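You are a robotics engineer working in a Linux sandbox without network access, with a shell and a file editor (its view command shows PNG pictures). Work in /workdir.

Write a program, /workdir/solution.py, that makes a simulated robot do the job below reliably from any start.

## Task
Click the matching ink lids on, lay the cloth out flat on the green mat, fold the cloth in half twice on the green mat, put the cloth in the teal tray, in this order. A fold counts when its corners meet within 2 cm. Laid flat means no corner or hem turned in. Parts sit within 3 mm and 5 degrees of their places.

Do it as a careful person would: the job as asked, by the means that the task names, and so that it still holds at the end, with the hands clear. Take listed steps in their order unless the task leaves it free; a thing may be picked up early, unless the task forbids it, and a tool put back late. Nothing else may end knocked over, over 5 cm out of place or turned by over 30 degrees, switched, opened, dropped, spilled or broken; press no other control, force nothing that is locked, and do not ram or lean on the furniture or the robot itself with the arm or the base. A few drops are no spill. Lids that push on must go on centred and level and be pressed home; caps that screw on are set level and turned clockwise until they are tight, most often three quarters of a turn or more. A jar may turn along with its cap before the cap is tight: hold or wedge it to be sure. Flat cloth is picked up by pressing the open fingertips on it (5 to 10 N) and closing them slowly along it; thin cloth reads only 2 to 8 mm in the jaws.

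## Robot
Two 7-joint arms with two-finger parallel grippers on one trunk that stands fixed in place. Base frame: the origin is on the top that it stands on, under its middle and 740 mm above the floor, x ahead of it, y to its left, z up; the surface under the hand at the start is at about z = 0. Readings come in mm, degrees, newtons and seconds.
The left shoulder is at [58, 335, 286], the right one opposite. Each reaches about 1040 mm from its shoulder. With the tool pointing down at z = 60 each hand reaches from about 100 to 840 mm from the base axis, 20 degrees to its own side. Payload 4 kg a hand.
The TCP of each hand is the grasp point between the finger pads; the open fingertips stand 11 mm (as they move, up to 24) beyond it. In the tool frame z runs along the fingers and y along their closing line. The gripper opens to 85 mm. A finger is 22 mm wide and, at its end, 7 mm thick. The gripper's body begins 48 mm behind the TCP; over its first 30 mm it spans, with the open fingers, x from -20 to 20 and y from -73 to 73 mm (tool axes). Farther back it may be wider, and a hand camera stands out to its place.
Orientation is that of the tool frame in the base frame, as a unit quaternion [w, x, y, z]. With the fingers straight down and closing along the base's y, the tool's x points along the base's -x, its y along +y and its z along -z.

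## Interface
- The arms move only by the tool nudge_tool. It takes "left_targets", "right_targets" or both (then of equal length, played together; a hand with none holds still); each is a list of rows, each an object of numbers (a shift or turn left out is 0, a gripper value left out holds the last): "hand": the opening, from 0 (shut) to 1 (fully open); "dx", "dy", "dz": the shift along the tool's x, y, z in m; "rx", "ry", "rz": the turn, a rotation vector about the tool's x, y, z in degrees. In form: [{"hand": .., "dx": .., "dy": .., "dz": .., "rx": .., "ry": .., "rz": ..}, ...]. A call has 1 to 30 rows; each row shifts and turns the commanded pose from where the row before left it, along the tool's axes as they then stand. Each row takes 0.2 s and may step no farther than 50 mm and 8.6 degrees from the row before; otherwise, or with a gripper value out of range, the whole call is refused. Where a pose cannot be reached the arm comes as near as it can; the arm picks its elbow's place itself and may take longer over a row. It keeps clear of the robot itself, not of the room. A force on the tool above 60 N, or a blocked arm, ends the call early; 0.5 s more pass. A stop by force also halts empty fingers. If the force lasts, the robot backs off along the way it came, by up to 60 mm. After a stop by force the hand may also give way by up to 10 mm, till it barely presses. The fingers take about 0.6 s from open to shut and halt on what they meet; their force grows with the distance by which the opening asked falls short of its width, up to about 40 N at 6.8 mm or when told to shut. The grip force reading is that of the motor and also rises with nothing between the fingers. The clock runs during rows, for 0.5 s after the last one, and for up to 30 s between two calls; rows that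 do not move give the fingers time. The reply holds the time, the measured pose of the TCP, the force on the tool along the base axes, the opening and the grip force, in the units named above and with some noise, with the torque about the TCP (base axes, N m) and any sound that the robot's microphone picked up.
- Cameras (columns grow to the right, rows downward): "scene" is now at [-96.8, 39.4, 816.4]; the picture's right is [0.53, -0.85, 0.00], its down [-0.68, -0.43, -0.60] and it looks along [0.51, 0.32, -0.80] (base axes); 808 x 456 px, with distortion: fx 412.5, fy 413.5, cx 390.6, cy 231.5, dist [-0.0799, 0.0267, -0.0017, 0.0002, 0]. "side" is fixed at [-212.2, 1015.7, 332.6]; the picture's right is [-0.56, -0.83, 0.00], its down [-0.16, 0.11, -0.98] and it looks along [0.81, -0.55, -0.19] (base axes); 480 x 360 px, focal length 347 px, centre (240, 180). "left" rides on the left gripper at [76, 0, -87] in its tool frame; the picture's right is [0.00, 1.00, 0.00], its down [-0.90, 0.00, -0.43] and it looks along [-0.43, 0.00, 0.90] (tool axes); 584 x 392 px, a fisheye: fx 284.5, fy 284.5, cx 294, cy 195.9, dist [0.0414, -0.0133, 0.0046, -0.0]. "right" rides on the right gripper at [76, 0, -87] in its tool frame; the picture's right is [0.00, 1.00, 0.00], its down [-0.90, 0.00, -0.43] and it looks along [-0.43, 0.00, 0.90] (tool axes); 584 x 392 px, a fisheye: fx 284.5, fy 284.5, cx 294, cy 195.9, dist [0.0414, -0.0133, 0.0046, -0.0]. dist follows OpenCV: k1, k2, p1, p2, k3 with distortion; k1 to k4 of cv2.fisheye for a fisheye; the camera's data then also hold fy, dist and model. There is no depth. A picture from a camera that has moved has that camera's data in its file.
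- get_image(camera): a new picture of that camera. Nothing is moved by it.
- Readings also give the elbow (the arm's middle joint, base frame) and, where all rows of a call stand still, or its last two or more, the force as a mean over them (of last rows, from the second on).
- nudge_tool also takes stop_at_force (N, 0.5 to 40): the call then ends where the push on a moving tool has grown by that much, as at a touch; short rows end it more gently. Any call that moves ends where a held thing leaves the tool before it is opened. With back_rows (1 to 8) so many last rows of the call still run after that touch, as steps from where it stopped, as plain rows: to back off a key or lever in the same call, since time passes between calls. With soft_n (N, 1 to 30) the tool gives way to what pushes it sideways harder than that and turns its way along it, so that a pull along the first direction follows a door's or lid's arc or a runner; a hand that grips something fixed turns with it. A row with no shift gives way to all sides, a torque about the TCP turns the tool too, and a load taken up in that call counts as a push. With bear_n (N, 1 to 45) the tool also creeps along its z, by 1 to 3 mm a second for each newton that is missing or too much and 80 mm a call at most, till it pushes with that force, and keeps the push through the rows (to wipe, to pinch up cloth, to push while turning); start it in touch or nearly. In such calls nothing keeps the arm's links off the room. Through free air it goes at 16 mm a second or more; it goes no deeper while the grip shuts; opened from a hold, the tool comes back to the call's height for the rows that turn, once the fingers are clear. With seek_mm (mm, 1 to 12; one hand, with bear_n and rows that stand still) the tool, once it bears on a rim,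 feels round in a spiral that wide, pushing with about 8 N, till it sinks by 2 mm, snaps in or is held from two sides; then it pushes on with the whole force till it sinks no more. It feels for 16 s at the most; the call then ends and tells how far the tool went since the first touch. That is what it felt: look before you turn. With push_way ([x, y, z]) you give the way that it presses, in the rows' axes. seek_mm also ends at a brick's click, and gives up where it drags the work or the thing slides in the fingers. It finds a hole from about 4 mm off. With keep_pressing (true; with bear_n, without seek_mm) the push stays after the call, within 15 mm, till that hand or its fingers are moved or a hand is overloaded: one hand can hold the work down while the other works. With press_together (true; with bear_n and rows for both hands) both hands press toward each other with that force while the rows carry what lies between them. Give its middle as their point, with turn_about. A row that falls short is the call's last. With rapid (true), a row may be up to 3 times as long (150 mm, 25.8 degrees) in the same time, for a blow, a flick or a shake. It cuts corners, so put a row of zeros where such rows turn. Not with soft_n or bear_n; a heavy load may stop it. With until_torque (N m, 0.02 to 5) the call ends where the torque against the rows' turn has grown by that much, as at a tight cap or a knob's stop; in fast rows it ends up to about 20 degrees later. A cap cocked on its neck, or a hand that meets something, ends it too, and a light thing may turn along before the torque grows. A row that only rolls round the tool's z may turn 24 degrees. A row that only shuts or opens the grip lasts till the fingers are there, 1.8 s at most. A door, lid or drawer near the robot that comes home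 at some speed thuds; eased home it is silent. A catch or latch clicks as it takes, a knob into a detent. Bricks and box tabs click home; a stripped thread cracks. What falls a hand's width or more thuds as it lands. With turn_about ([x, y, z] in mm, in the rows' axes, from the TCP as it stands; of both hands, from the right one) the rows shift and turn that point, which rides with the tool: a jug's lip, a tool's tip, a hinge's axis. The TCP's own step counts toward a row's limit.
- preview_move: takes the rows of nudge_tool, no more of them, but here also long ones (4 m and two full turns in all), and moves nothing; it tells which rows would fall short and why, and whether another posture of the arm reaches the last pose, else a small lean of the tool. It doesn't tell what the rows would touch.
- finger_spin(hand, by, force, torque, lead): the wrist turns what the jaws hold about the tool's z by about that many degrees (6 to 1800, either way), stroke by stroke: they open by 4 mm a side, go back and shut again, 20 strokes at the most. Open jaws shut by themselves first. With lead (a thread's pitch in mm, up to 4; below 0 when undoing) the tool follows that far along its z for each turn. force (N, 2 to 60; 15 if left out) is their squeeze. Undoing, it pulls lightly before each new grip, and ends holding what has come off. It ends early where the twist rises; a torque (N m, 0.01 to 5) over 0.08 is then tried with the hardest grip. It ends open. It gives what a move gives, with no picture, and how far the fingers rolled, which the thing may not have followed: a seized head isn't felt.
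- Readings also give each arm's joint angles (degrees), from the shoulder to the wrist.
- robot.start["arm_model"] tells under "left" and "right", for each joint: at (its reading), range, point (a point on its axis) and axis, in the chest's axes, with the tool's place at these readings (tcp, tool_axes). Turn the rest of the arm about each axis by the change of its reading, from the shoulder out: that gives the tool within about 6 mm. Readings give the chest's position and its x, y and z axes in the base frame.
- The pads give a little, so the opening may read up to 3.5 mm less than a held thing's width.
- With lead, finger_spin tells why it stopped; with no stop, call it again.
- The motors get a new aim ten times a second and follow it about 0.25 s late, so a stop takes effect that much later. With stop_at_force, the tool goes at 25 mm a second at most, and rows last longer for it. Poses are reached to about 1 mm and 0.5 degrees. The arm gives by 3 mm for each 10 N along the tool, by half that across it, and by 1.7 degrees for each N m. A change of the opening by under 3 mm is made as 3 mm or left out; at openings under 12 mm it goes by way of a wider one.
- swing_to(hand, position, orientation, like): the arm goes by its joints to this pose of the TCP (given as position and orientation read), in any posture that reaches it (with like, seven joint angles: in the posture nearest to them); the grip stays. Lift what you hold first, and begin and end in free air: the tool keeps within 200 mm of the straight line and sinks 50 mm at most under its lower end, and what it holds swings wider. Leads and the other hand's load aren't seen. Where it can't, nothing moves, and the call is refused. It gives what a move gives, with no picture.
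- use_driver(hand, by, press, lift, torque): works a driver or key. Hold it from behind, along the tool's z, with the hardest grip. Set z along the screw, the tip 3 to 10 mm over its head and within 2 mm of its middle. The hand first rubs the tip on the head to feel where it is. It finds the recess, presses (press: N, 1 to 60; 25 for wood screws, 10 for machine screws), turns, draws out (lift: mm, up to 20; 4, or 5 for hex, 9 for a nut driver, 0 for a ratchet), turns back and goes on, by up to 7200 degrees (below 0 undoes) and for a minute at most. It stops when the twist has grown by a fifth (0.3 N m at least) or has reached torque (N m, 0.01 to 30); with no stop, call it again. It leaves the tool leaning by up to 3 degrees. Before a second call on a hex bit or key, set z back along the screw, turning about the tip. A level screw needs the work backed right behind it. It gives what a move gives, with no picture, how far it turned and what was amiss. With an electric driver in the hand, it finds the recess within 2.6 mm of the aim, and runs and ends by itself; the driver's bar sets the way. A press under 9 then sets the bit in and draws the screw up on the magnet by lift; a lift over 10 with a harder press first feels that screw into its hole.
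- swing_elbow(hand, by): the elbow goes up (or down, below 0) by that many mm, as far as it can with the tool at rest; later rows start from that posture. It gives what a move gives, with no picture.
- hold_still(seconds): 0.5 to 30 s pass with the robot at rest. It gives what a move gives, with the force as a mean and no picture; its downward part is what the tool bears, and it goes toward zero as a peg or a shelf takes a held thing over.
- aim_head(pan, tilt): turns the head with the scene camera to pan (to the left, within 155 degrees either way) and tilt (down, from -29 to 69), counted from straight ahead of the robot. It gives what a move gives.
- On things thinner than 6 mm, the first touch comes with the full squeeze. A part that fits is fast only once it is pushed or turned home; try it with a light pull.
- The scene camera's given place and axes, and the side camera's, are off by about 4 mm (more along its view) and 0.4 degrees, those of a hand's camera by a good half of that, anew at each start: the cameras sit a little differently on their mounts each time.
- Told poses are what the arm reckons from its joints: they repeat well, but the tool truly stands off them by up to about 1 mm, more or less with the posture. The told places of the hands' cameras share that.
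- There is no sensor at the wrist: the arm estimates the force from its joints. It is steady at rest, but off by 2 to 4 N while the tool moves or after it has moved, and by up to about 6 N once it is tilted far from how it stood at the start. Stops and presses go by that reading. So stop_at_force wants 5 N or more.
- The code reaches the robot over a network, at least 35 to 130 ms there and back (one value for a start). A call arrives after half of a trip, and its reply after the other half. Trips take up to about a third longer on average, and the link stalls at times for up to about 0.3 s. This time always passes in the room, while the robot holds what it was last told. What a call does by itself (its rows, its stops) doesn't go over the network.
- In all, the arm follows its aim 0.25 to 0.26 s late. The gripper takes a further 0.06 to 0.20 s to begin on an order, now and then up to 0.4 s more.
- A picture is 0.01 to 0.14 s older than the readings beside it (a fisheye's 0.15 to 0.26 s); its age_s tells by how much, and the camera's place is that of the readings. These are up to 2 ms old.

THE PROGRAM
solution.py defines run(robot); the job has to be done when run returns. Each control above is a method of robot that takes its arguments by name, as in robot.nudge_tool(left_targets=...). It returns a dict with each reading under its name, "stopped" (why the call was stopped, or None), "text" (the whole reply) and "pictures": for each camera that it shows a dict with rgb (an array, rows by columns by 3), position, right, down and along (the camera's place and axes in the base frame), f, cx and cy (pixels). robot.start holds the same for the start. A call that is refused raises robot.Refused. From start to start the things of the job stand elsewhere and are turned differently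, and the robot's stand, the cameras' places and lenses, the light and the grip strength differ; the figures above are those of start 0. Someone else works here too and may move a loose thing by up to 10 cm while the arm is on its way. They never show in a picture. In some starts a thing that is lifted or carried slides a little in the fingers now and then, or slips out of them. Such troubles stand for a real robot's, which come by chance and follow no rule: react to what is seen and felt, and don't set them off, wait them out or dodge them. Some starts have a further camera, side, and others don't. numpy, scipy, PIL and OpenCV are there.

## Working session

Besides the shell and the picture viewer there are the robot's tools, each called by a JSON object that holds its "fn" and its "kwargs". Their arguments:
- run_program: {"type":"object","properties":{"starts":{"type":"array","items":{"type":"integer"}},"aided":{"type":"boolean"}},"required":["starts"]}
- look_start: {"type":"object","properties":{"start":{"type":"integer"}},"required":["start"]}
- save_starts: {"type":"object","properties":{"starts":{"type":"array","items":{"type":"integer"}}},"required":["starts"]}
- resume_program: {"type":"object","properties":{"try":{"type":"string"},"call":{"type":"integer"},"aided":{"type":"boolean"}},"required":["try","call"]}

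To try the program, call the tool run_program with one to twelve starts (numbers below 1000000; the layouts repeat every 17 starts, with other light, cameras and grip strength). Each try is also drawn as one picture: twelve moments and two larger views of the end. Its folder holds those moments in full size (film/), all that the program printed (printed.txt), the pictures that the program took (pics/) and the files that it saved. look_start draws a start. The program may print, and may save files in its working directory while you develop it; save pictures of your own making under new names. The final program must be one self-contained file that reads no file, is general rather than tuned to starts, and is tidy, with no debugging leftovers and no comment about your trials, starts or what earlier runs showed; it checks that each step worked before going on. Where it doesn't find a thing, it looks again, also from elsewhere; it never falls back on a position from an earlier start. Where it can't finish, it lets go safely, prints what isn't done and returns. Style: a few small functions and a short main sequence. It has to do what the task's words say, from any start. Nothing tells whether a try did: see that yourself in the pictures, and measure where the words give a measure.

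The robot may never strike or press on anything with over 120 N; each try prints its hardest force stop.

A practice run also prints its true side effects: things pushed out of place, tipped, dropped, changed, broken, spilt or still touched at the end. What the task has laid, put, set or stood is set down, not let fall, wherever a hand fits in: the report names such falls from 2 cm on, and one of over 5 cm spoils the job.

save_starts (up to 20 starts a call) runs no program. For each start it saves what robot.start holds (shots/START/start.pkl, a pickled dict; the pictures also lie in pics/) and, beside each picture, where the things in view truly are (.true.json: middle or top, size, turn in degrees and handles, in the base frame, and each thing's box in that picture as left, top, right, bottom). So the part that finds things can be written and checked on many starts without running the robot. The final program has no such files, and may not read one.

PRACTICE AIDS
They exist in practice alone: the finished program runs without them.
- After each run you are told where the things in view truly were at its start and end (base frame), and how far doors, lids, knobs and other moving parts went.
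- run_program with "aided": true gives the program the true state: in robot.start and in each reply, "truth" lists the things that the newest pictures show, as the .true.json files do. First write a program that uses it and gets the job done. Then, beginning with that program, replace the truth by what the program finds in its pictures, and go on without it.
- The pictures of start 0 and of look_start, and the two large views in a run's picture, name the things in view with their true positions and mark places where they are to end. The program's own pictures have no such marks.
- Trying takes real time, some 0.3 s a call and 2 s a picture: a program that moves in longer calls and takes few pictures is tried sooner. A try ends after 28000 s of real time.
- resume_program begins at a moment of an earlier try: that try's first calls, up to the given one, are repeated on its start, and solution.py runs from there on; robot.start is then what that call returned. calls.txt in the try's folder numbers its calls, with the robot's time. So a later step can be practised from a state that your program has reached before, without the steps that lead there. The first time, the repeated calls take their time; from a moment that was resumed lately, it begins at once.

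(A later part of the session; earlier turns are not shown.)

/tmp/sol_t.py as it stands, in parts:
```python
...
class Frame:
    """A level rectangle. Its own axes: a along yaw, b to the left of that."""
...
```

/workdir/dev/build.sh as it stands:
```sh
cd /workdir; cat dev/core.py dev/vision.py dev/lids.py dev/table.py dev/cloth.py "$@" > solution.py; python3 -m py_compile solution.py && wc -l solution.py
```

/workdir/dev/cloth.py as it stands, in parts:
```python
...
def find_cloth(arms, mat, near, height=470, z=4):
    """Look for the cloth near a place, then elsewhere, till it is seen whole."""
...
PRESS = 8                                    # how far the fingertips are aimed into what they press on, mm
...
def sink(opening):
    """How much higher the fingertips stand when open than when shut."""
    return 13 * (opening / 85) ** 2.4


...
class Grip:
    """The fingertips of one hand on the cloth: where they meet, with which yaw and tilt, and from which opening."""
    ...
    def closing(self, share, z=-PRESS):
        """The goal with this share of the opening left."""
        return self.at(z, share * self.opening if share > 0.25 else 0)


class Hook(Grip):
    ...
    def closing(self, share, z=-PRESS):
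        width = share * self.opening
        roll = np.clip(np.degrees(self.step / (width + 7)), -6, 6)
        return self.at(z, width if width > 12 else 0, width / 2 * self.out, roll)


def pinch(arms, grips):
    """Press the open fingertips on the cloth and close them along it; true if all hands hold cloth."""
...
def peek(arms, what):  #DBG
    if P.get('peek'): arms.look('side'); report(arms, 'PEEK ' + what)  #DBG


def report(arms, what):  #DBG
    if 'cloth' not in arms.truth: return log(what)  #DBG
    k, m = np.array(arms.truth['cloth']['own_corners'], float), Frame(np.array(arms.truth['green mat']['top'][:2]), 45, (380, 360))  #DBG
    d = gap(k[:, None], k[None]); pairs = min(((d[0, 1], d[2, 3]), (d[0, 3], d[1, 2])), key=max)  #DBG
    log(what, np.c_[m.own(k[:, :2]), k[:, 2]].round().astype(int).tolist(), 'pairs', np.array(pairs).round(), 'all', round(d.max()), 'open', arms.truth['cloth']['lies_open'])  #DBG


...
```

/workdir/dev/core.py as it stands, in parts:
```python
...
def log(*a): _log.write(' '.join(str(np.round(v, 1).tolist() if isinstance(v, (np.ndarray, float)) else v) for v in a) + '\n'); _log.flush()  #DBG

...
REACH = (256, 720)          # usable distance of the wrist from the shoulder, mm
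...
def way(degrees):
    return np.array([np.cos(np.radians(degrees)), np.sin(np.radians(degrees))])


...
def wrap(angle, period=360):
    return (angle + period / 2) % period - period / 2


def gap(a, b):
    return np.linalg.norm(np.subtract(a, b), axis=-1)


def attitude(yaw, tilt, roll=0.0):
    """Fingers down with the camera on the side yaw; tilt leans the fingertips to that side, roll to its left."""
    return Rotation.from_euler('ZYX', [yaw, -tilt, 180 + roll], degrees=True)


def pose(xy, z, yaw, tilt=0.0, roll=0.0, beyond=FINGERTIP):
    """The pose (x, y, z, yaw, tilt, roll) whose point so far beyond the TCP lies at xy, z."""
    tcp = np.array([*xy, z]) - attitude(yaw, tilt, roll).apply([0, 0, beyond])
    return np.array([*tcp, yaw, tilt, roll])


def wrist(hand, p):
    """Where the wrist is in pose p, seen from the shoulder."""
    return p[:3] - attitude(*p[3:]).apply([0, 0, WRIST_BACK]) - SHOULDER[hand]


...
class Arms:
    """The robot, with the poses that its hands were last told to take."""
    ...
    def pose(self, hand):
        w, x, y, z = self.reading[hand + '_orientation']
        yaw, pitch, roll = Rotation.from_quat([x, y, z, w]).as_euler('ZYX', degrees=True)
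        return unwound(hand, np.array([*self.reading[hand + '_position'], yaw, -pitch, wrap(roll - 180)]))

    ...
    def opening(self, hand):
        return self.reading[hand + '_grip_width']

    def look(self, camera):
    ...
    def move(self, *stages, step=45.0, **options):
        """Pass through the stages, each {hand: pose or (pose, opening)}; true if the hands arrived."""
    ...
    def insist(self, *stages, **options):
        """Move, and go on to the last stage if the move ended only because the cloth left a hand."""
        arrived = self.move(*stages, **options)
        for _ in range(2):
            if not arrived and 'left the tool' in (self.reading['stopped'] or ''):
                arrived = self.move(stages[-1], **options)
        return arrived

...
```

```bash
cd /workdir; python3 dev/seq.py 300 064
```

```text
STAGE [[-10,126,6],[-26,-148,9],[-18,-144,7],[-11,131,4]] pairs [5.0,9.0] all 279 open 0.5
NOTE 31.0 0.0
NOTE [[-0.2,-5.1,8.4],[-3.4,2.0,15.0]]
GRIP 5.1 2.7
PEEK low [[-21,112,5],[-24,-126,11],[-21,-122,15],[-23,116,4]] pairs [5.0,6.0] all 242 open 0.4
PEEK up [[-19,57,68],[-11,-74,91],[-10,-72,90],[-57,6,12]] pairs [85.0,2.0] all 134 open 0.2
PEEK hang [[-58,35,33],[16,40,56],[8,45,60],[-29,-8,3]] pairs [60.0,10.0] all 86 open 0.1
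PEEK down [[-91,42,3],[-42,40,7],[-54,49,7],[-40,-19,3]] pairs [49.0,69.0] all 79 open 0.3
STAGE PACKET [[-90,42,3],[-45,42,7],[-54,49,7],[-40,-19,3]] pairs [45.0,69.0] all 78 open 0.3
```

View /tmp/a.png

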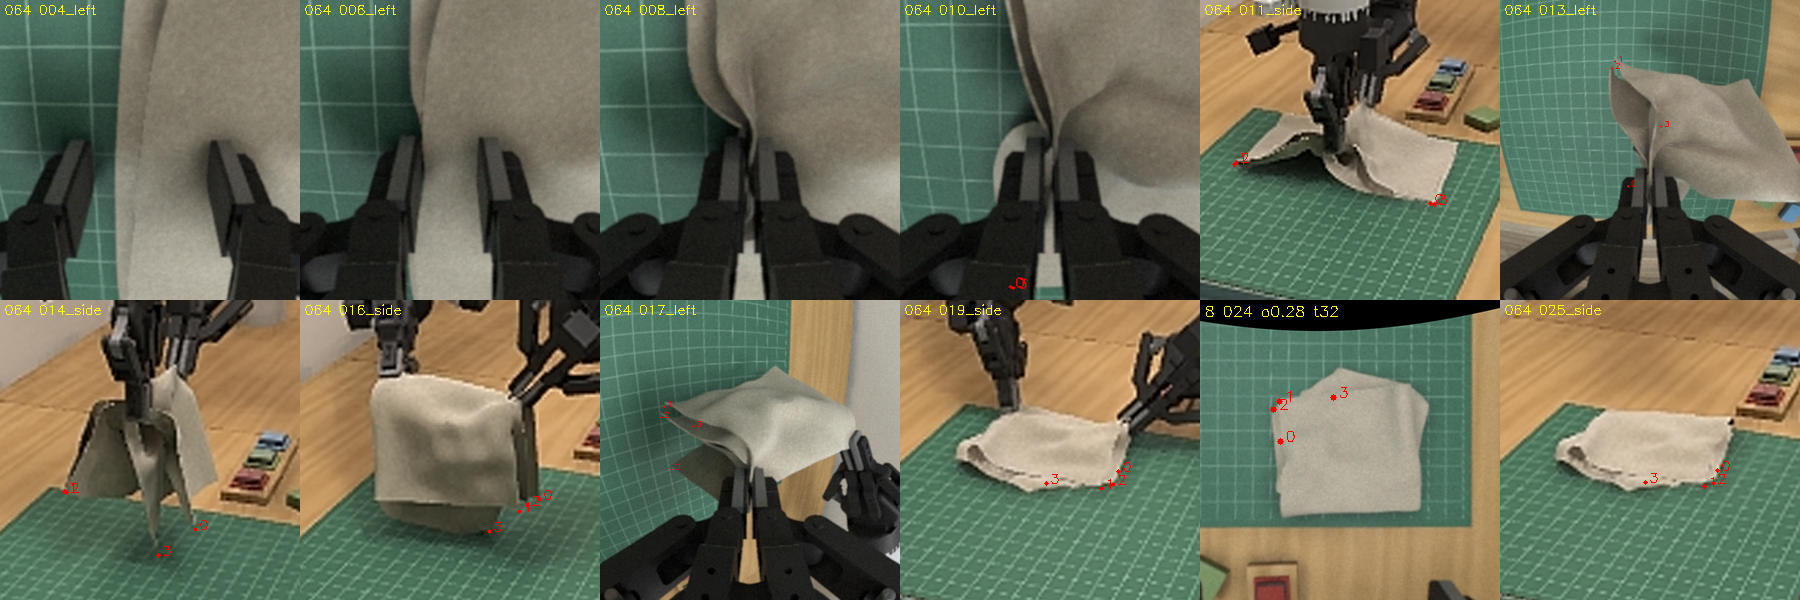

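```bash
cd /workdir; cat > dev/y7.py <<'E'


P = dict(peek=True)
def held(xy, z, bar, splay, lean, opening=0):
    """Fingertips at xy, their lowest corner at z; the tool tilted along the bar, then leant about it."""
    turn = Rotation.from_rotvec(np.r_[way(bar), 0] * -lean, degrees=True) * attitude(bar, splay)
    low = np.abs(turn.as_matrix()[2, :2]) @ (11, opening / 2 + 6)
    turned, pitch, roll = turn.as_euler('ZYX', degrees=True)
    return pose(xy, z + low - sink(opening), turned, -pitch, wrap(roll - 180)), opening

def lift_and_lay(arms, mat, grips, span, half, side, z0):
    drop = half - 25
    def at(a, z, turn=90, opening=0, lean=0):
        goals = {}
        for g, s in zip(grips, (-1, 1)):
            xy = mat.at(a, side) + s * span / 2 * way(mat.yaw + turn)
            splay = -10 if g.hand == L else 20 if turn > 45 else 35
            for more in range(lean, 70):
                goals[g.hand] = held(xy, z, mat.yaw + turn, splay, more * (turn > 45), opening)
                if np.linalg.norm(wrist(g.hand, goals[g.hand][0])) <= REACH[1]: break
        return goals
    end = -178 + 25
    out = (span - gap(grips[0].xy, grips[1].xy)) * way(mat.yaw)
    arms.insist({R: grips[0].at(z0), L: grips[1].at(z0, 0, out)}, step=15); arms.look(L); peek(arms, 'low')
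    arms.insist({R: grips[0].at(drop + 45), L: grips[1].at(drop + 45, 0, out)}, step=25); arms.look(L); peek(arms, 'up')
    arms.insist(at(-80, drop + 45, 30), at(-60, drop + 45, 60), at(end + drop + 22, drop + 35), step=30)
    peek(arms, 'hang')
    arms.insist(at(end + drop + 15, drop + 8), at(end + drop - 25, drop - 10), at(end + 45, 50, lean=30), at(end + 10, 16, lean=45), at(end, 8, lean=45), step=16)
    peek(arms, 'down')
    arms.insist(at(end, 8, opening=20, lean=45))
    arms.insist(at(end - 22, 30, opening=20, lean=45), at(end - 22, 120, opening=20, lean=30), step=15)

def run(robot):
    arms = Arms(robot); arms.look('scene')
    mat = Frame(np.array(arms.truth['green mat']['top'][:2]), 45, (380, 360))
    report(arms, 'STAGE')
    r, l = Grip(R, mat.at(-155, -8), 45, 0, 60, 4), Grip(L, mat.at(-50, -8), 47, 0, 66, 4)
    arms.move({L: l.at(130, 66, 20 * way(45))})
    pinch(arms, [r]); arms.look(L); peek(arms, 'pinched')
    arms.insist({R: r.at(30)}, step=15); arms.look(L); peek(arms, '30')
    arms.insist({R: r.at(55, 0, 8 * way(45))}, step=15); arms.look(L); peek(arms, '55')
    at = lambda share, z=-PRESS: {L: l.closing(share, z)}
    arms.move(at(1, 50)); arms.move(at(1, 14), at(1), step=25); arms.look(L)
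    arms.insist(*map(at, (0.9, 0.8, 0.7, 0.6, 0.5))); arms.look(L)
    arms.insist(*map(at, (0.4, 0.3, 0.2, 0.1, 0, 0))); arms.look(L); log('GRIP', arms.opening(R), arms.opening(L))
    lift_and_lay(arms, mat, [r, l], 105, 137, -50, 55)
    packet = find_cloth(arms, mat, mat.at(-100, 0), 330, 8)
    report(arms, 'STAGE PACKET'); arms.look('side')
E
bash dev/build.sh dev/y7.py
```

```text
1106 solution.py
```

{"fn": "resume_program", "kwargs": {"try": "061_start8", "call": 57, "aided": true}}

```text
start 8: the program ran to its end; ended at 188 s after 36 calls; force stops 0; side effects: none; picture: runs/065_start8/film.png
truly, at the start (base frame, mm): ink pad block middle [417.0, 302.0, 13.0], turned -133.0 degrees; red ink pad lid middle [298.0, 323.0, 8.0], turned 101.0 degrees; green ink pad lid middle [417.0, 412.0, 8.0], turned 107.0 degrees; blue ink pad lid middle [339.0, 392.0, 8.0], turned -154.0 degrees; cloth middle [592.0, 162.0, 18.0], its own corners [[632.0, 98.0, 1.0], [537.0, 74.0, 1.0], [471.0, 209.0, 1.0], [685.0, 295.0, 20.0]], 32% lying open; green mat top [677.0, 500.0, 2.0], turned -135.0 degrees; cloth tray top [893.0, 745.0, 4.0], turned -135.0 degrees
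truly, at the end (base frame, mm): ink pad block middle [417.0, 302.0, 13.0], turned -133.0 degrees; red ink pad lid middle [298.0, 323.0, 8.0], turned 101.0 degrees; green ink pad lid middle [417.0, 412.0, 8.0], turned 107.0 degrees; blue ink pad lid middle [339.0, 392.0, 8.0], turned -154.0 degrees; cloth middle [618.0, 400.0, 11.0], its own corners [[554.0, 449.0, 3.0], [620.0, 487.0, 9.0], [617.0, 496.0, 12.0], [605.0, 500.0, 3.0]], 26% lying open; green mat top [677.0, 500.0, 2.0], turned -135.0 degrees; cloth tray top [893.0, 745.0, 4.0], turned -135.0 degrees
```

```bash
cd /workdir; python3 dev/seq.py 300 065
```

```text
STAGE [[-10,126,6],[-26,-148,9],[-18,-144,7],[-11,131,4]] pairs [5.0,9.0] all 279 open 0.5
NOTE [[-2.7,-5.2,8.8]]
GRIP [(2.7,(31.0))]
PEEK pinched [[-23,123,6],[-33,-147,9],[-23,-144,9],[-23,128,4]] pairs [5.0,10.0] all 275 open 0.5
PEEK 30 [[-27,117,6],[-39,-139,9],[-30,-136,8],[-27,122,4]] pairs [5.0,10.0] all 261 open 0.4
PEEK 55 [[-35,112,6],[-47,-134,8],[-36,-131,6],[-36,117,4]] pairs [5.0,11.0] all 251 open 0.4
GRIP 2.7 9.4
PEEK low [[-2,45,3],[-23,-88,6],[-15,-90,5],[-11,66,3]] pairs [24.0,9.0] all 156 open 0.3
PEEK up [[-10,6,81],[-54,-58,71],[-20,-38,60],[-15,-13,56]] pairs [32.0,41.0] all 78 open 0.1
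PEEK hang [[-32,35,70],[1,14,44],[2,26,41],[-18,40,42]] pairs [32.0,12.0] all 47 open 0.1
PEEK down [[-123,51,3],[-54,29,8],[-49,41,10],[-55,51,3]] pairs [68.0,13.0] all 75 open 0.2
STAGE PACKET [[-123,51,3],[-49,31,9],[-45,40,12],[-51,51,3]] pairs [72.0,10.0] all 79 open 0.3
```

View /tmp/a.png

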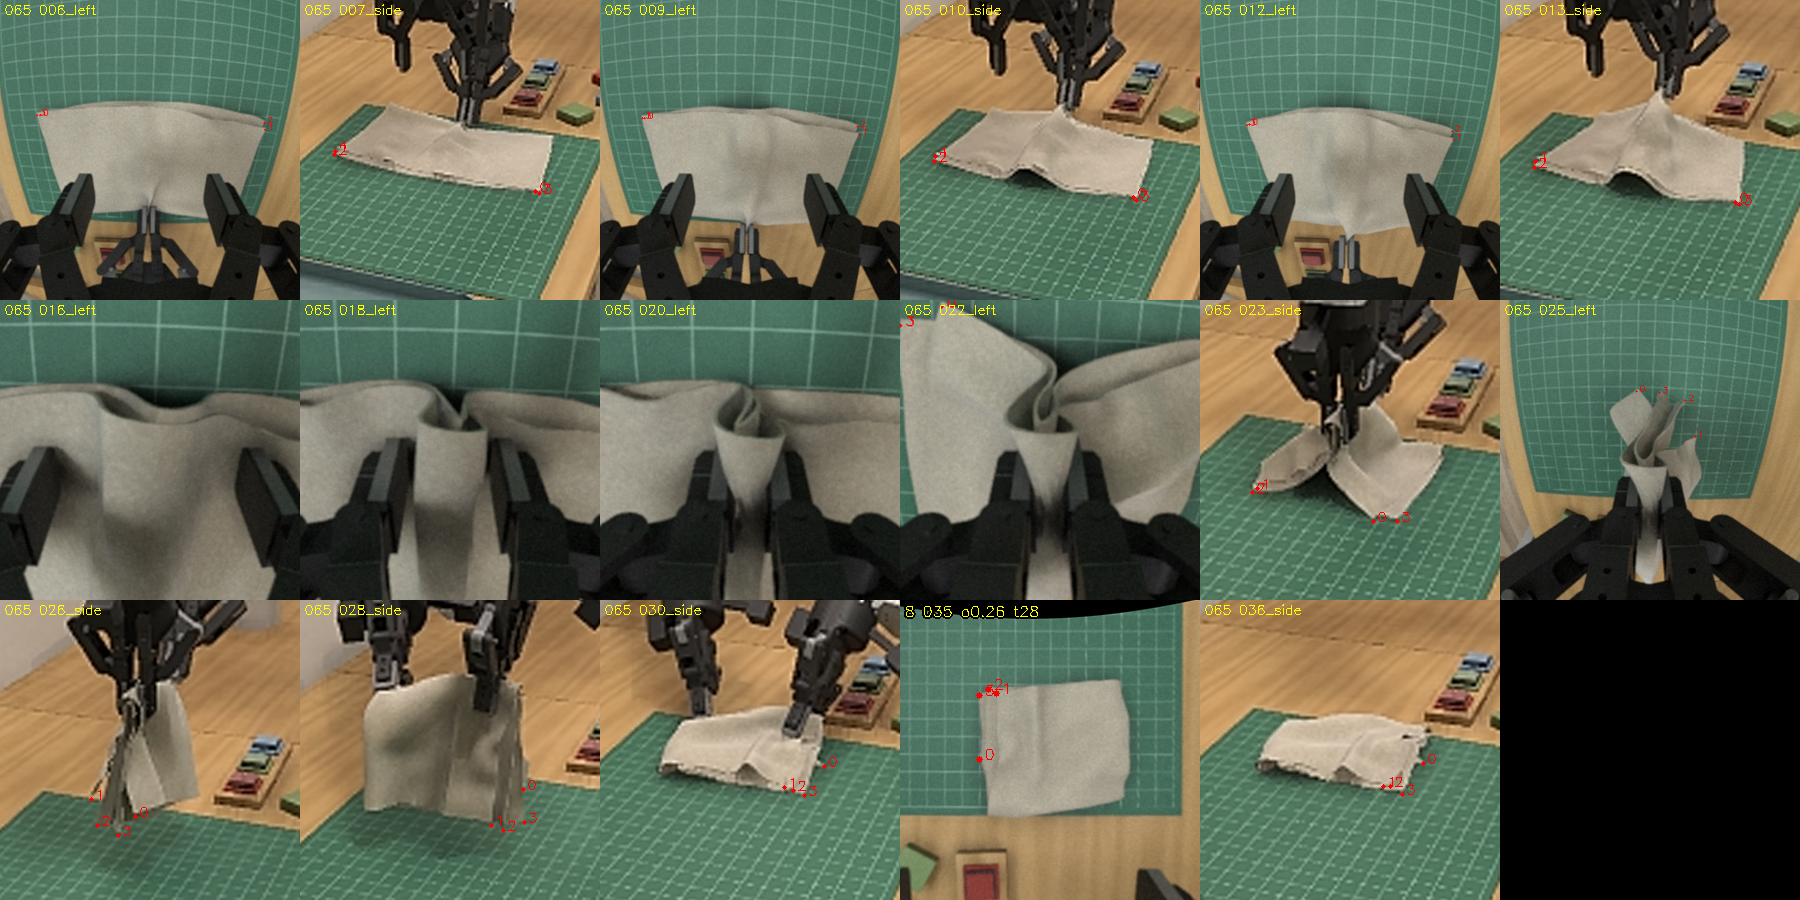

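```bash
cd /workdir; python3 - <<'E'
s=open('dev/y7.py').read()
i=s.index('def run(robot)')
s=s[:i]+'''def run(robot):
    arms = Arms(robot); arms.look('scene')
    mat = Frame(np.array(arms.truth['green mat']['top'][:2]), 45, (380, 360))
    report(arms, 'STAGE')
    r, l = Grip(R, mat.at(-155, -8), 45, 0, 60, 4), Grip(L, mat.at(-26, -8), 47, 0, 70, 4)
    arms.move({L: l.at(110, 70)})
    pinch(arms, [r])
    arms.insist({R: r.at(45, 0, 3 * way(45))}, step=15); arms.look(L); peek(arms, '45')
    r.tilt += 15
    arms.insist({R: r.at(45, 0, 3 * way(45))}, step=15); arms.look(L); peek(arms, '45 tilted')
    arms.insist({R: r.at(65, 0, 6 * way(45))}, step=15); arms.look(L); peek(arms, '65 tilted')
    at = lambda share, z=12: {L: l.closing(share, z)}
    arms.move(at(1, 50), at(1), step=25); arms.look(L)
    arms.insist(*map(at, (0.9, 0.8, 0.7, 0.6, 0.5))); arms.look(L)
    arms.insist(*map(at, (0.4, 0.3, 0.2, 0.1, 0, 0))); arms.look(L); log('GRIP', arms.opening(R), arms.opening(L))
    lift_and_lay(arms, mat, [r, l], 129, 137, -50, 65)
    packet = find_cloth(arms, mat, mat.at(-100, 0), 330, 8)
    report(arms, 'STAGE PACKET'); arms.look('side')
'''
open('dev/y7.py','w').write(s)
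E
bash dev/build.sh dev/y7.py
```

```text
1108 solution.py
```

{"fn": "resume_program", "kwargs": {"try": "061_start8", "call": 57, "aided": true}}

```text
start 8: the program ran to its end; ended at 205 s after 36 calls; force stops 0; side effects: none; picture: runs/066_start8/film.png
truly, at the start (base frame, mm): ink pad block middle [417.0, 302.0, 13.0], turned -133.0 degrees; red ink pad lid middle [298.0, 323.0, 8.0], turned 101.0 degrees; green ink pad lid middle [417.0, 412.0, 8.0], turned 107.0 degrees; blue ink pad lid middle [339.0, 392.0, 8.0], turned -154.0 degrees; cloth middle [592.0, 162.0, 18.0], its own corners [[632.0, 98.0, 1.0], [537.0, 74.0, 1.0], [471.0, 209.0, 1.0], [685.0, 295.0, 20.0]], 32% lying open; green mat top [677.0, 500.0, 2.0], turned -135.0 degrees; cloth tray top [893.0, 745.0, 4.0], turned -135.0 degrees
truly, at the end (base frame, mm): ink pad block middle [417.0, 302.0, 13.0], turned -133.0 degrees; red ink pad lid middle [298.0, 323.0, 8.0], turned 101.0 degrees; green ink pad lid middle [417.0, 412.0, 8.0], turned 107.0 degrees; blue ink pad lid middle [339.0, 392.0, 8.0], turned -154.0 degrees; cloth middle [632.0, 391.0, 9.0], its own corners [[585.0, 478.0, 3.0], [608.0, 480.0, 10.0], [642.0, 491.0, 9.0], [635.0, 490.0, 3.0]], 29% lying open; green mat top [677.0, 500.0, 2.0], turned -135.0 degrees; cloth tray top [893.0, 745.0, 4.0], turned -135.0 degrees
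```

```bash
cd /workdir; python3 dev/seq.py 300 066
```

```text
STAGE [[-10,126,6],[-26,-148,9],[-18,-144,7],[-11,131,4]] pairs [5.0,9.0] all 279 open 0.5
NOTE [[-2.7,-4.5,8.7]]
GRIP [(2.7,(31.0))]
PEEK 45 [[-30,117,6],[-42,-137,9],[-33,-134,7],[-30,122,4]] pairs [5.0,10.0] all 259 open 0.4
PEEK 45 tilted [[-32,114,6],[-45,-135,9],[-33,-132,8],[-32,118,4]] pairs [5.0,12.0] all 254 open 0.4
PEEK 65 tilted [[-37,105,6],[-49,-127,8],[-39,-124,7],[-37,108,4]] pairs [4.0,10.0] all 235 open 0.4
GRIP 2.3 12.5
PEEK low [[-5,40,7],[-10,-62,7],[-8,-59,3],[-11,45,3]] pairs [9.0,6.0] all 108 open 0.3
PEEK up [[-26,9,77],[-20,-55,91],[-38,-38,69],[-40,-20,60]] pairs [36.0,33.0] all 66 open 0.1
PEEK hang [[-30,49,62],[11,22,57],[0,7,25],[-24,18,24]] pairs [49.0,27.0] all 64 open 0.1
PEEK down [[-81,49,3],[-65,34,9],[-33,18,9],[-37,23,3]] pairs [23.0,8.0] all 58 open 0.3
STAGE PACKET [[-81,49,3],[-63,35,10],[-31,18,9],[-37,23,3]] pairs [24.0,9.0] all 59 open 0.3
```

View /tmp/a.png

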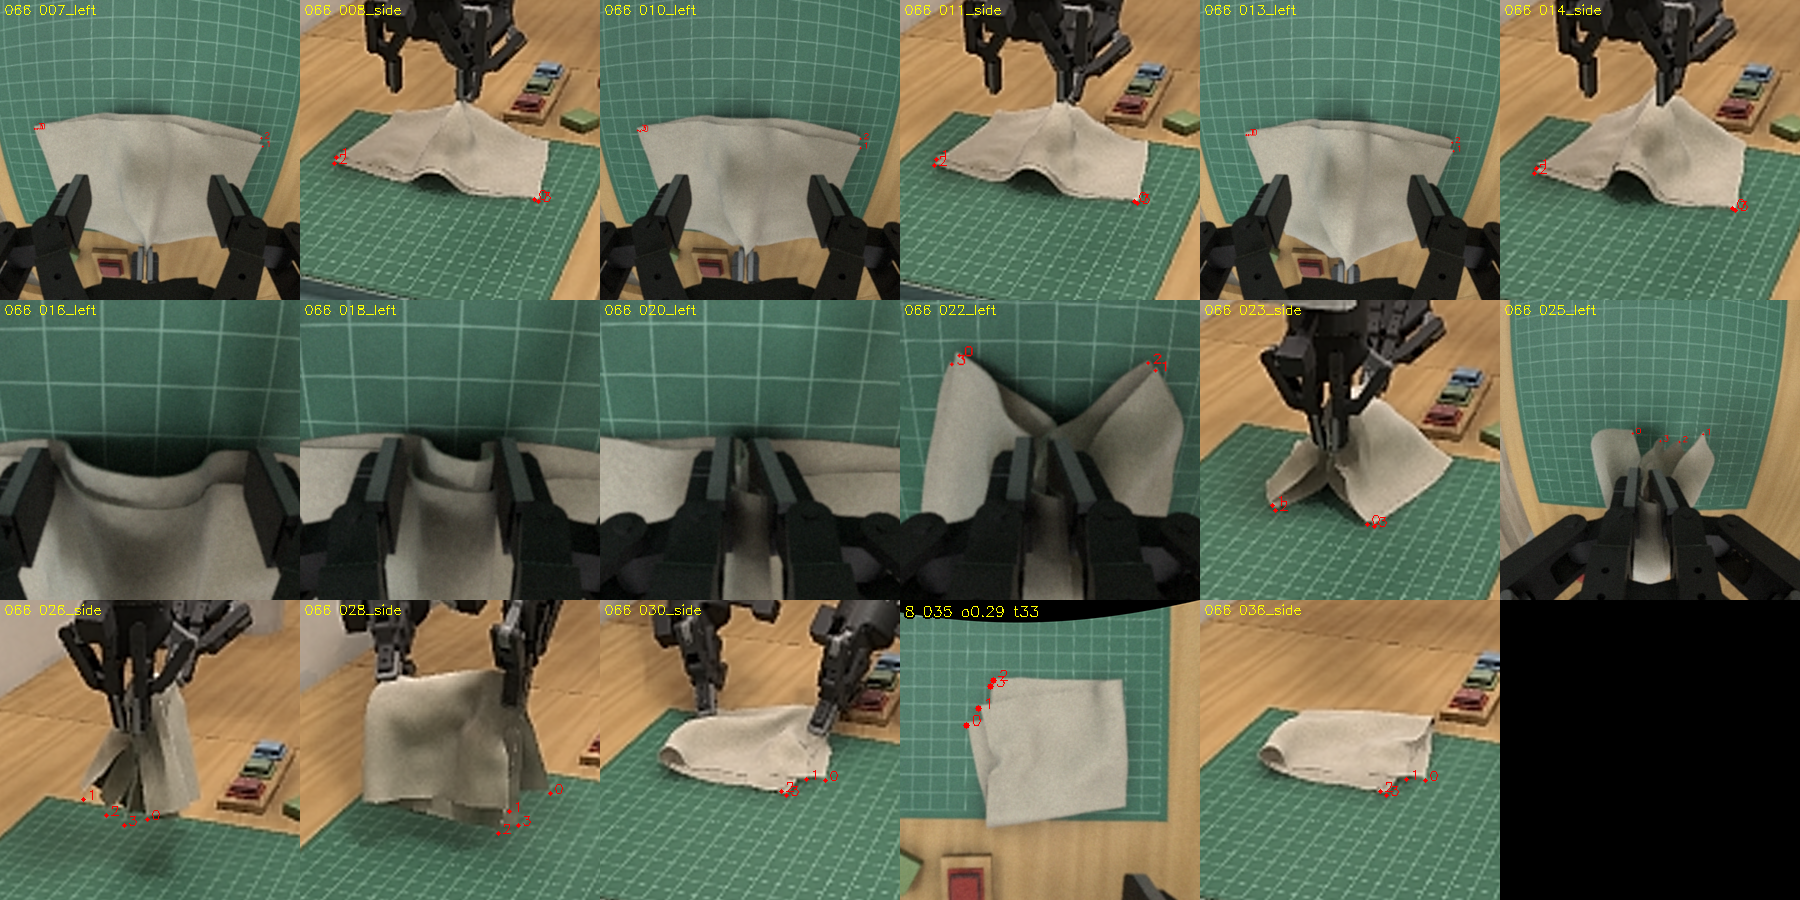

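```bash
cd /workdir; grep -o "^\[[0-9]*\]\|[rl] n=[0-9]* p=[^]]*\]\|w=[0-9.]* gf=[0-9.]*\|F=[^]]*\]" runs/066_start8/log.txt | tr '\n' ' ' | sed 's/ \[\([0-9]*\)\]/\n[\1]/g' | awk 'NF>1' | tail -14; python3 - <<'E'
import pickle,cv2,numpy as np
ims=[]
for r,n in (('066',18),('066',20),('066',22),('066',25)):
    pic,t,r=pickle.load(open(f'runs/{r}_start8/look{n:03d}_left.pkl','rb'))
    im=pic['rgb'][170:350,204:384,::-1].astype(float); im=(255*np.clip(im/np.percentile(im,99.5),0,1)**0.7).astype(np.uint8)
    ims.append(cv2.resize(im,(450,450),interpolation=cv2.INTER_CUBIC))
cv2.imwrite('/tmp/a.png',np.hstack(ims))
E
```

```text
[5] r n=10 p=[566.1, 375.7, 28.3, 44.8, 31.2, 0.2] F=[1.2, -4.3, 6.5] w=2.7 gf=37.1
[6] r n=4 p=[564.5, 377.1, 74.4, 45.0, 31.8, 0.0] F=[-1.1, -1.8, -1.1] w=2.3 gf=36.5
[9] r n=2 p=[561.0, 373.8, 71.5, 44.9, 45.5, 0.2] F=[0.9, -2.1, -0.1] w=2.3 gf=36.4
[12] r n=2 p=[563.6, 375.7, 91.7, 45.0, 45.7, 0.2] F=[0.5, -2.2, -0.1] w=2.3 gf=36.4
[15] l n=5 p=[663.1, 475.3, 31.6, 46.7, -0.2, -0.1] F=[-0.3, 0.3, 1.5] w=69.8 gf=0.2
[17] l n=5 p=[663.4, 475.6, 38.3, 46.7, -0.1, 0.0] F=[0.1, 2.3, -0.4] w=32.8 gf=0.1
[19] l n=6 p=[663.6, 475.5, 40.3, 46.7, -0.1, 0.0] F=[-0.4, 0.8, 0.7] w=12.5 gf=38.1
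[21] r n=4 p=[560.0, 371.7, 92.8, 45.0, 45.7, 0.2] F=[-0.1, -2.7, 0.0] w=2.3 gf=36.8 l n=4 p=[662.9, 475.5, 92.7, 46.7, -0.1, 0.0] F=[0.3, 0.8, -1.0] w=12.5 gf=38.3
[24] r n=4 p=[559.9, 371.5, 184.5, 45.0, 45.7, 0.2] F=[0.7, -1.1, -0.3] w=2.3 gf=36.7 l n=4 p=[663.5, 475.8, 184.6, 46.7, -0.1, 0.0] F=[-1.2, -0.3, -1.3] w=12.5 gf=37.6
[27] r n=18 p=[733.3, 384.3, 161.2, 153.7, 7.4, -69.9] F=[0.1, -2.4, -0.7] w=2.3 gf=36.0 l n=18 p=[649.8, 499.4, 171.7, 134.9, -9.9, 0.4] F=[-0.2, 0.8, 0.5] w=3.5 gf=44.6
[29] r n=15 p=[642.5, 293.2, 30.3, 149.2, 14.3, -46.5] F=[0.8, -3.6, 2.9] w=2.3 gf=36.6 l n=15 p=[542.7, 392.8, 31.1, 128.0, -7.0, -45.3] F=[0.8, 0.8, 1.2] w=3.5 gf=45.0
[31] r n=1 p=[641.9, 292.7, 35.9, 149.2, 14.2, -46.5] F=[1.0, -2.1, -0.3] w=20.3 gf=0.1 l n=1 p=[542.6, 392.7, 37.4, 128.0, -7.0, -45.3] F=[0.6, 0.8, 0.8] w=20.3 gf=0.2
[32] r n=10 p=[630.5, 279.8, 149.4, 145.1, 17.6, -31.5] F=[2.6, -0.6, -0.4] w=20.3 gf=0.0 l n=10 p=[531.4, 381.5, 150.9, 129.9, -8.6, -30.3] F=[0.7, 1.7, 1.8] w=20.3 gf=0.0
[34] l n=17 p=[561.9, 384.4, 231.7, 44.5, 9.8, -0.0] F=[-0.5, 1.3, -0.6] w=85.0 gf=0.2 r n=17 p=[328.7, -201.2, 245.1, 20.1, 0.2, 0.2] F=[2.1, -1.1, 2.3] w=85.0 gf=0.0
```

View /tmp/a.png

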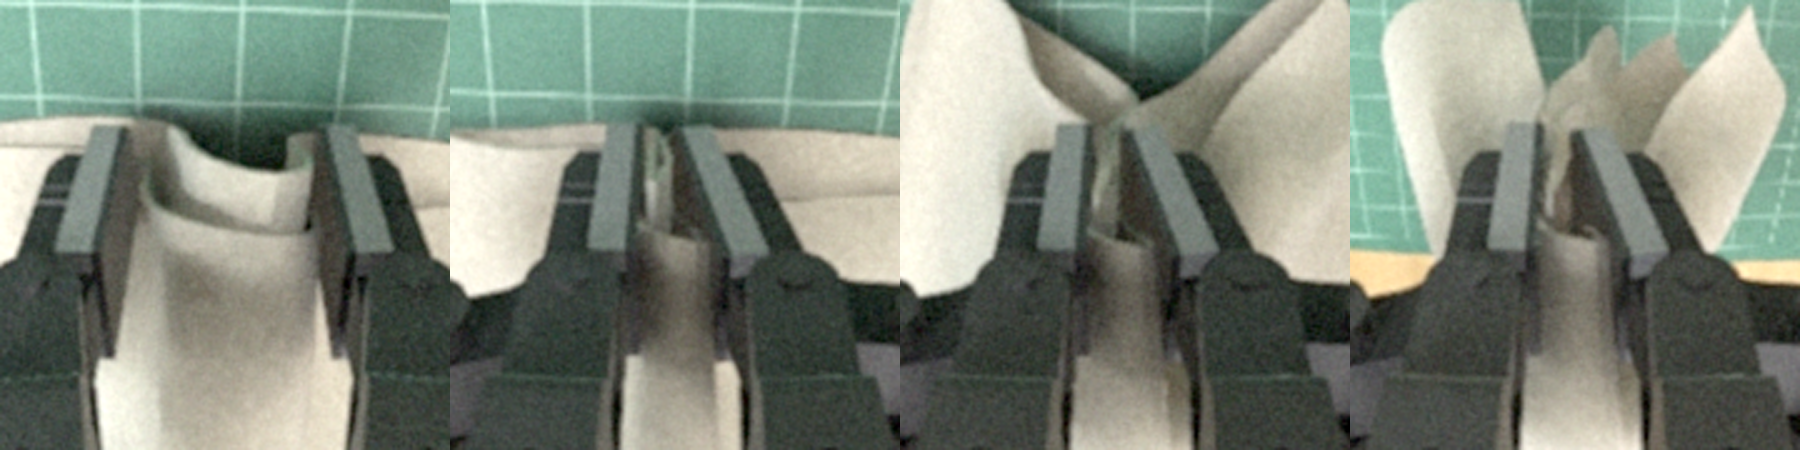

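```bash
cd /workdir; cat > dev/y7.py <<'E'


P = dict(peek=True)
def held(xy, z, bar, splay, lean, opening=0, deep=0):
    """The crease at xy, z, so deep in the jaws; the tool tilted along the bar, then leant about it."""
    turn = Rotation.from_rotvec(np.r_[way(bar), 0] * -lean, degrees=True) * attitude(bar, splay)
    low = np.abs(turn.as_matrix()[2, :2]) @ (11, opening / 2 + 6)
    turned, pitch, roll = turn.as_euler('ZYX', degrees=True)
    return pose(xy, z + low - sink(opening), turned, -pitch, wrap(roll - 180)), opening

def lift_and_lay(arms, mat, grips, span, half, side, z0, deep):
    drop = half - 25
    def at(a, z, turn=90, opening=0, lean=0, share=0):
        goals = {}
        for g, s in zip(grips, (-1, 1)):
            d = deep * (g.hand == L)
            xy = mat.at(a + d * share, side) + s * span / 2 * way(mat.yaw + turn)
            splay = -10 if g.hand == L else 25 if turn > 45 else 35
            for more in range(lean, 70):
                goals[g.hand] = held(xy, z - d * (1 - share), mat.yaw + turn, splay, more * (turn > 45), opening)
                if np.linalg.norm(wrist(g.hand, goals[g.hand][0])) <= REACH[1]: break
        return goals
    end = -178 + 25
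    out = (span - gap(grips[0].xy, grips[1].xy)) * way(mat.yaw)
    arms.insist({R: grips[0].at(z0), L: grips[1].at(z0 - deep, 0, out)}, step=15); arms.look(L); peek(arms, 'low')
    arms.insist({R: grips[0].at(drop + 40), L: grips[1].at(drop + 40 - deep, 0, out)}, step=25); arms.look(L); peek(arms, 'up')
    arms.insist(at(-80, drop + 40, 30), at(-60, drop + 40, 60), at(end + drop + 22, drop + 30), step=30)
    peek(arms, 'hang'); log('GRIP', arms.opening(R), arms.opening(L))
    arms.insist(at(end + drop + 15, drop + 8), at(end + drop - 25, drop - 10, share=0.3), at(end + 45, 50, lean=30, share=0.7), at(end + 10, 16, lean=45, share=1), at(end, 8, lean=45, share=1), step=16)
    peek(arms, 'down')
    arms.insist(at(end, 8, opening=24, lean=45, share=1))
    arms.insist(at(end - 32, 40, opening=24, lean=45, share=1), at(end - 32, 120, opening=24, lean=30, share=1), step=15)

def run(robot):
    arms = Arms(robot); arms.look('scene')
    mat = Frame(np.array(arms.truth['green mat']['top'][:2]), 45, (380, 360))
    report(arms, 'STAGE')
    r, l = Grip(R, mat.at(-155, -8), 45, 0, 60, 4), Grip(L, mat.at(-34, -8), 47, 0, 70, 4)
    arms.move({L: l.at(110, 70)})
    pinch(arms, [r])
    r.tilt += 15
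    arms.insist({R: r.at(45, 0, 3 * way(45))}, {R: r.at(85, 0, 10 * way(45))}, step=15); arms.look(L); peek(arms, '85 tilted')
    at = lambda share, z=6: {L: l.closing(share, z)}
    arms.move(at(1, 60), at(1), step=25); arms.look(L)
    arms.insist(*map(at, (0.9, 0.8, 0.7, 0.6, 0.5))); arms.look(L)
    arms.insist(*map(at, (0.4, 0.3, 0.2, 0.1, 0, 0))); arms.look(L); log('GRIP', arms.opening(R), arms.opening(L))
    for _ in range(3):
        if arms.opening(L) < 6: break
        arms.insist({L: l.at(6, 20)}); arms.insist(at(0)); arms.look(L); log('GRIP again', arms.opening(L))
    lift_and_lay(arms, mat, [r, l], 121, 137, -50, 85, 22)
    packet = find_cloth(arms, mat, mat.at(-100, 0), 330, 8)
    report(arms, 'STAGE PACKET'); arms.look('side')
E
bash dev/build.sh dev/y7.py
```

```text
1110 solution.py
```

{"fn": "resume_program", "kwargs": {"try": "061_start8", "call": 57, "aided": true}}

```text
start 8: the program ran to its end; ended at 208 s after 30 calls; force stops 0; side effects: none; picture: runs/067_start8/film.png
truly, at the start (base frame, mm): ink pad block middle [417.0, 302.0, 13.0], turned -133.0 degrees; red ink pad lid middle [298.0, 323.0, 8.0], turned 101.0 degrees; green ink pad lid middle [417.0, 412.0, 8.0], turned 107.0 degrees; blue ink pad lid middle [339.0, 392.0, 8.0], turned -154.0 degrees; cloth middle [592.0, 162.0, 18.0], its own corners [[632.0, 98.0, 1.0], [537.0, 74.0, 1.0], [471.0, 209.0, 1.0], [685.0, 295.0, 20.0]], 32% lying open; green mat top [677.0, 500.0, 2.0], turned -135.0 degrees; cloth tray top [893.0, 745.0, 4.0], turned -135.0 degrees
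truly, at the end (base frame, mm): ink pad block middle [417.0, 302.0, 13.0], turned -133.0 degrees; red ink pad lid middle [298.0, 323.0, 8.0], turned 101.0 degrees; green ink pad lid middle [417.0, 412.0, 8.0], turned 107.0 degrees; blue ink pad lid middle [339.0, 392.0, 8.0], turned -154.0 degrees; cloth middle [615.0, 386.0, 16.0], its own corners [[586.0, 467.0, 3.0], [636.0, 454.0, 18.0], [634.0, 457.0, 15.0], [636.0, 451.0, 9.0]], 23% lying open; green mat top [677.0, 500.0, 2.0], turned -135.0 degrees; cloth tray top [893.0, 745.0, 4.0], turned -135.0 degrees
```

```bash
cd /workdir; python3 dev/seq.py 300 067
```

```text
STAGE [[-10,126,6],[-26,-148,9],[-18,-144,7],[-11,131,4]] pairs [5.0,9.0] all 279 open 0.5
NOTE [[-2.6,-4.8,8.5]]
GRIP [(2.7,(31.0))]
PEEK 85 tilted [[-44,91,6],[-59,-117,10],[-47,-115,8],[-45,95,4]] pairs [5.0,12.0] all 213 open 0.3
GRIP 2.3 3.9
PEEK low [[-27,7,3],[-23,-49,23],[-24,-20,3],[-38,20,3]] pairs [17.0,36.0] all 74 open 0.2
PEEK up [[-30,-4,66],[-59,-23,58],[-62,-22,50],[-51,-7,51]] pairs [26.0,8.0] all 40 open 0.1
PEEK hang [[-15,23,61],[2,-13,51],[2,-8,42],[-4,6,49]] pairs [24.0,11.0] all 42 open 0.1
GRIP 2.3 3.9
PEEK down [[-84,26,3],[-59,-11,19],[-57,-6,16],[-63,-5,16]] pairs [40.0,5.0] all 47 open 0.2
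STAGE PACKET [[-88,41,3],[-62,-4,18],[-61,0,15],[-64,-6,9]] pairs [53.0,5.0] all 54 open 0.2
```

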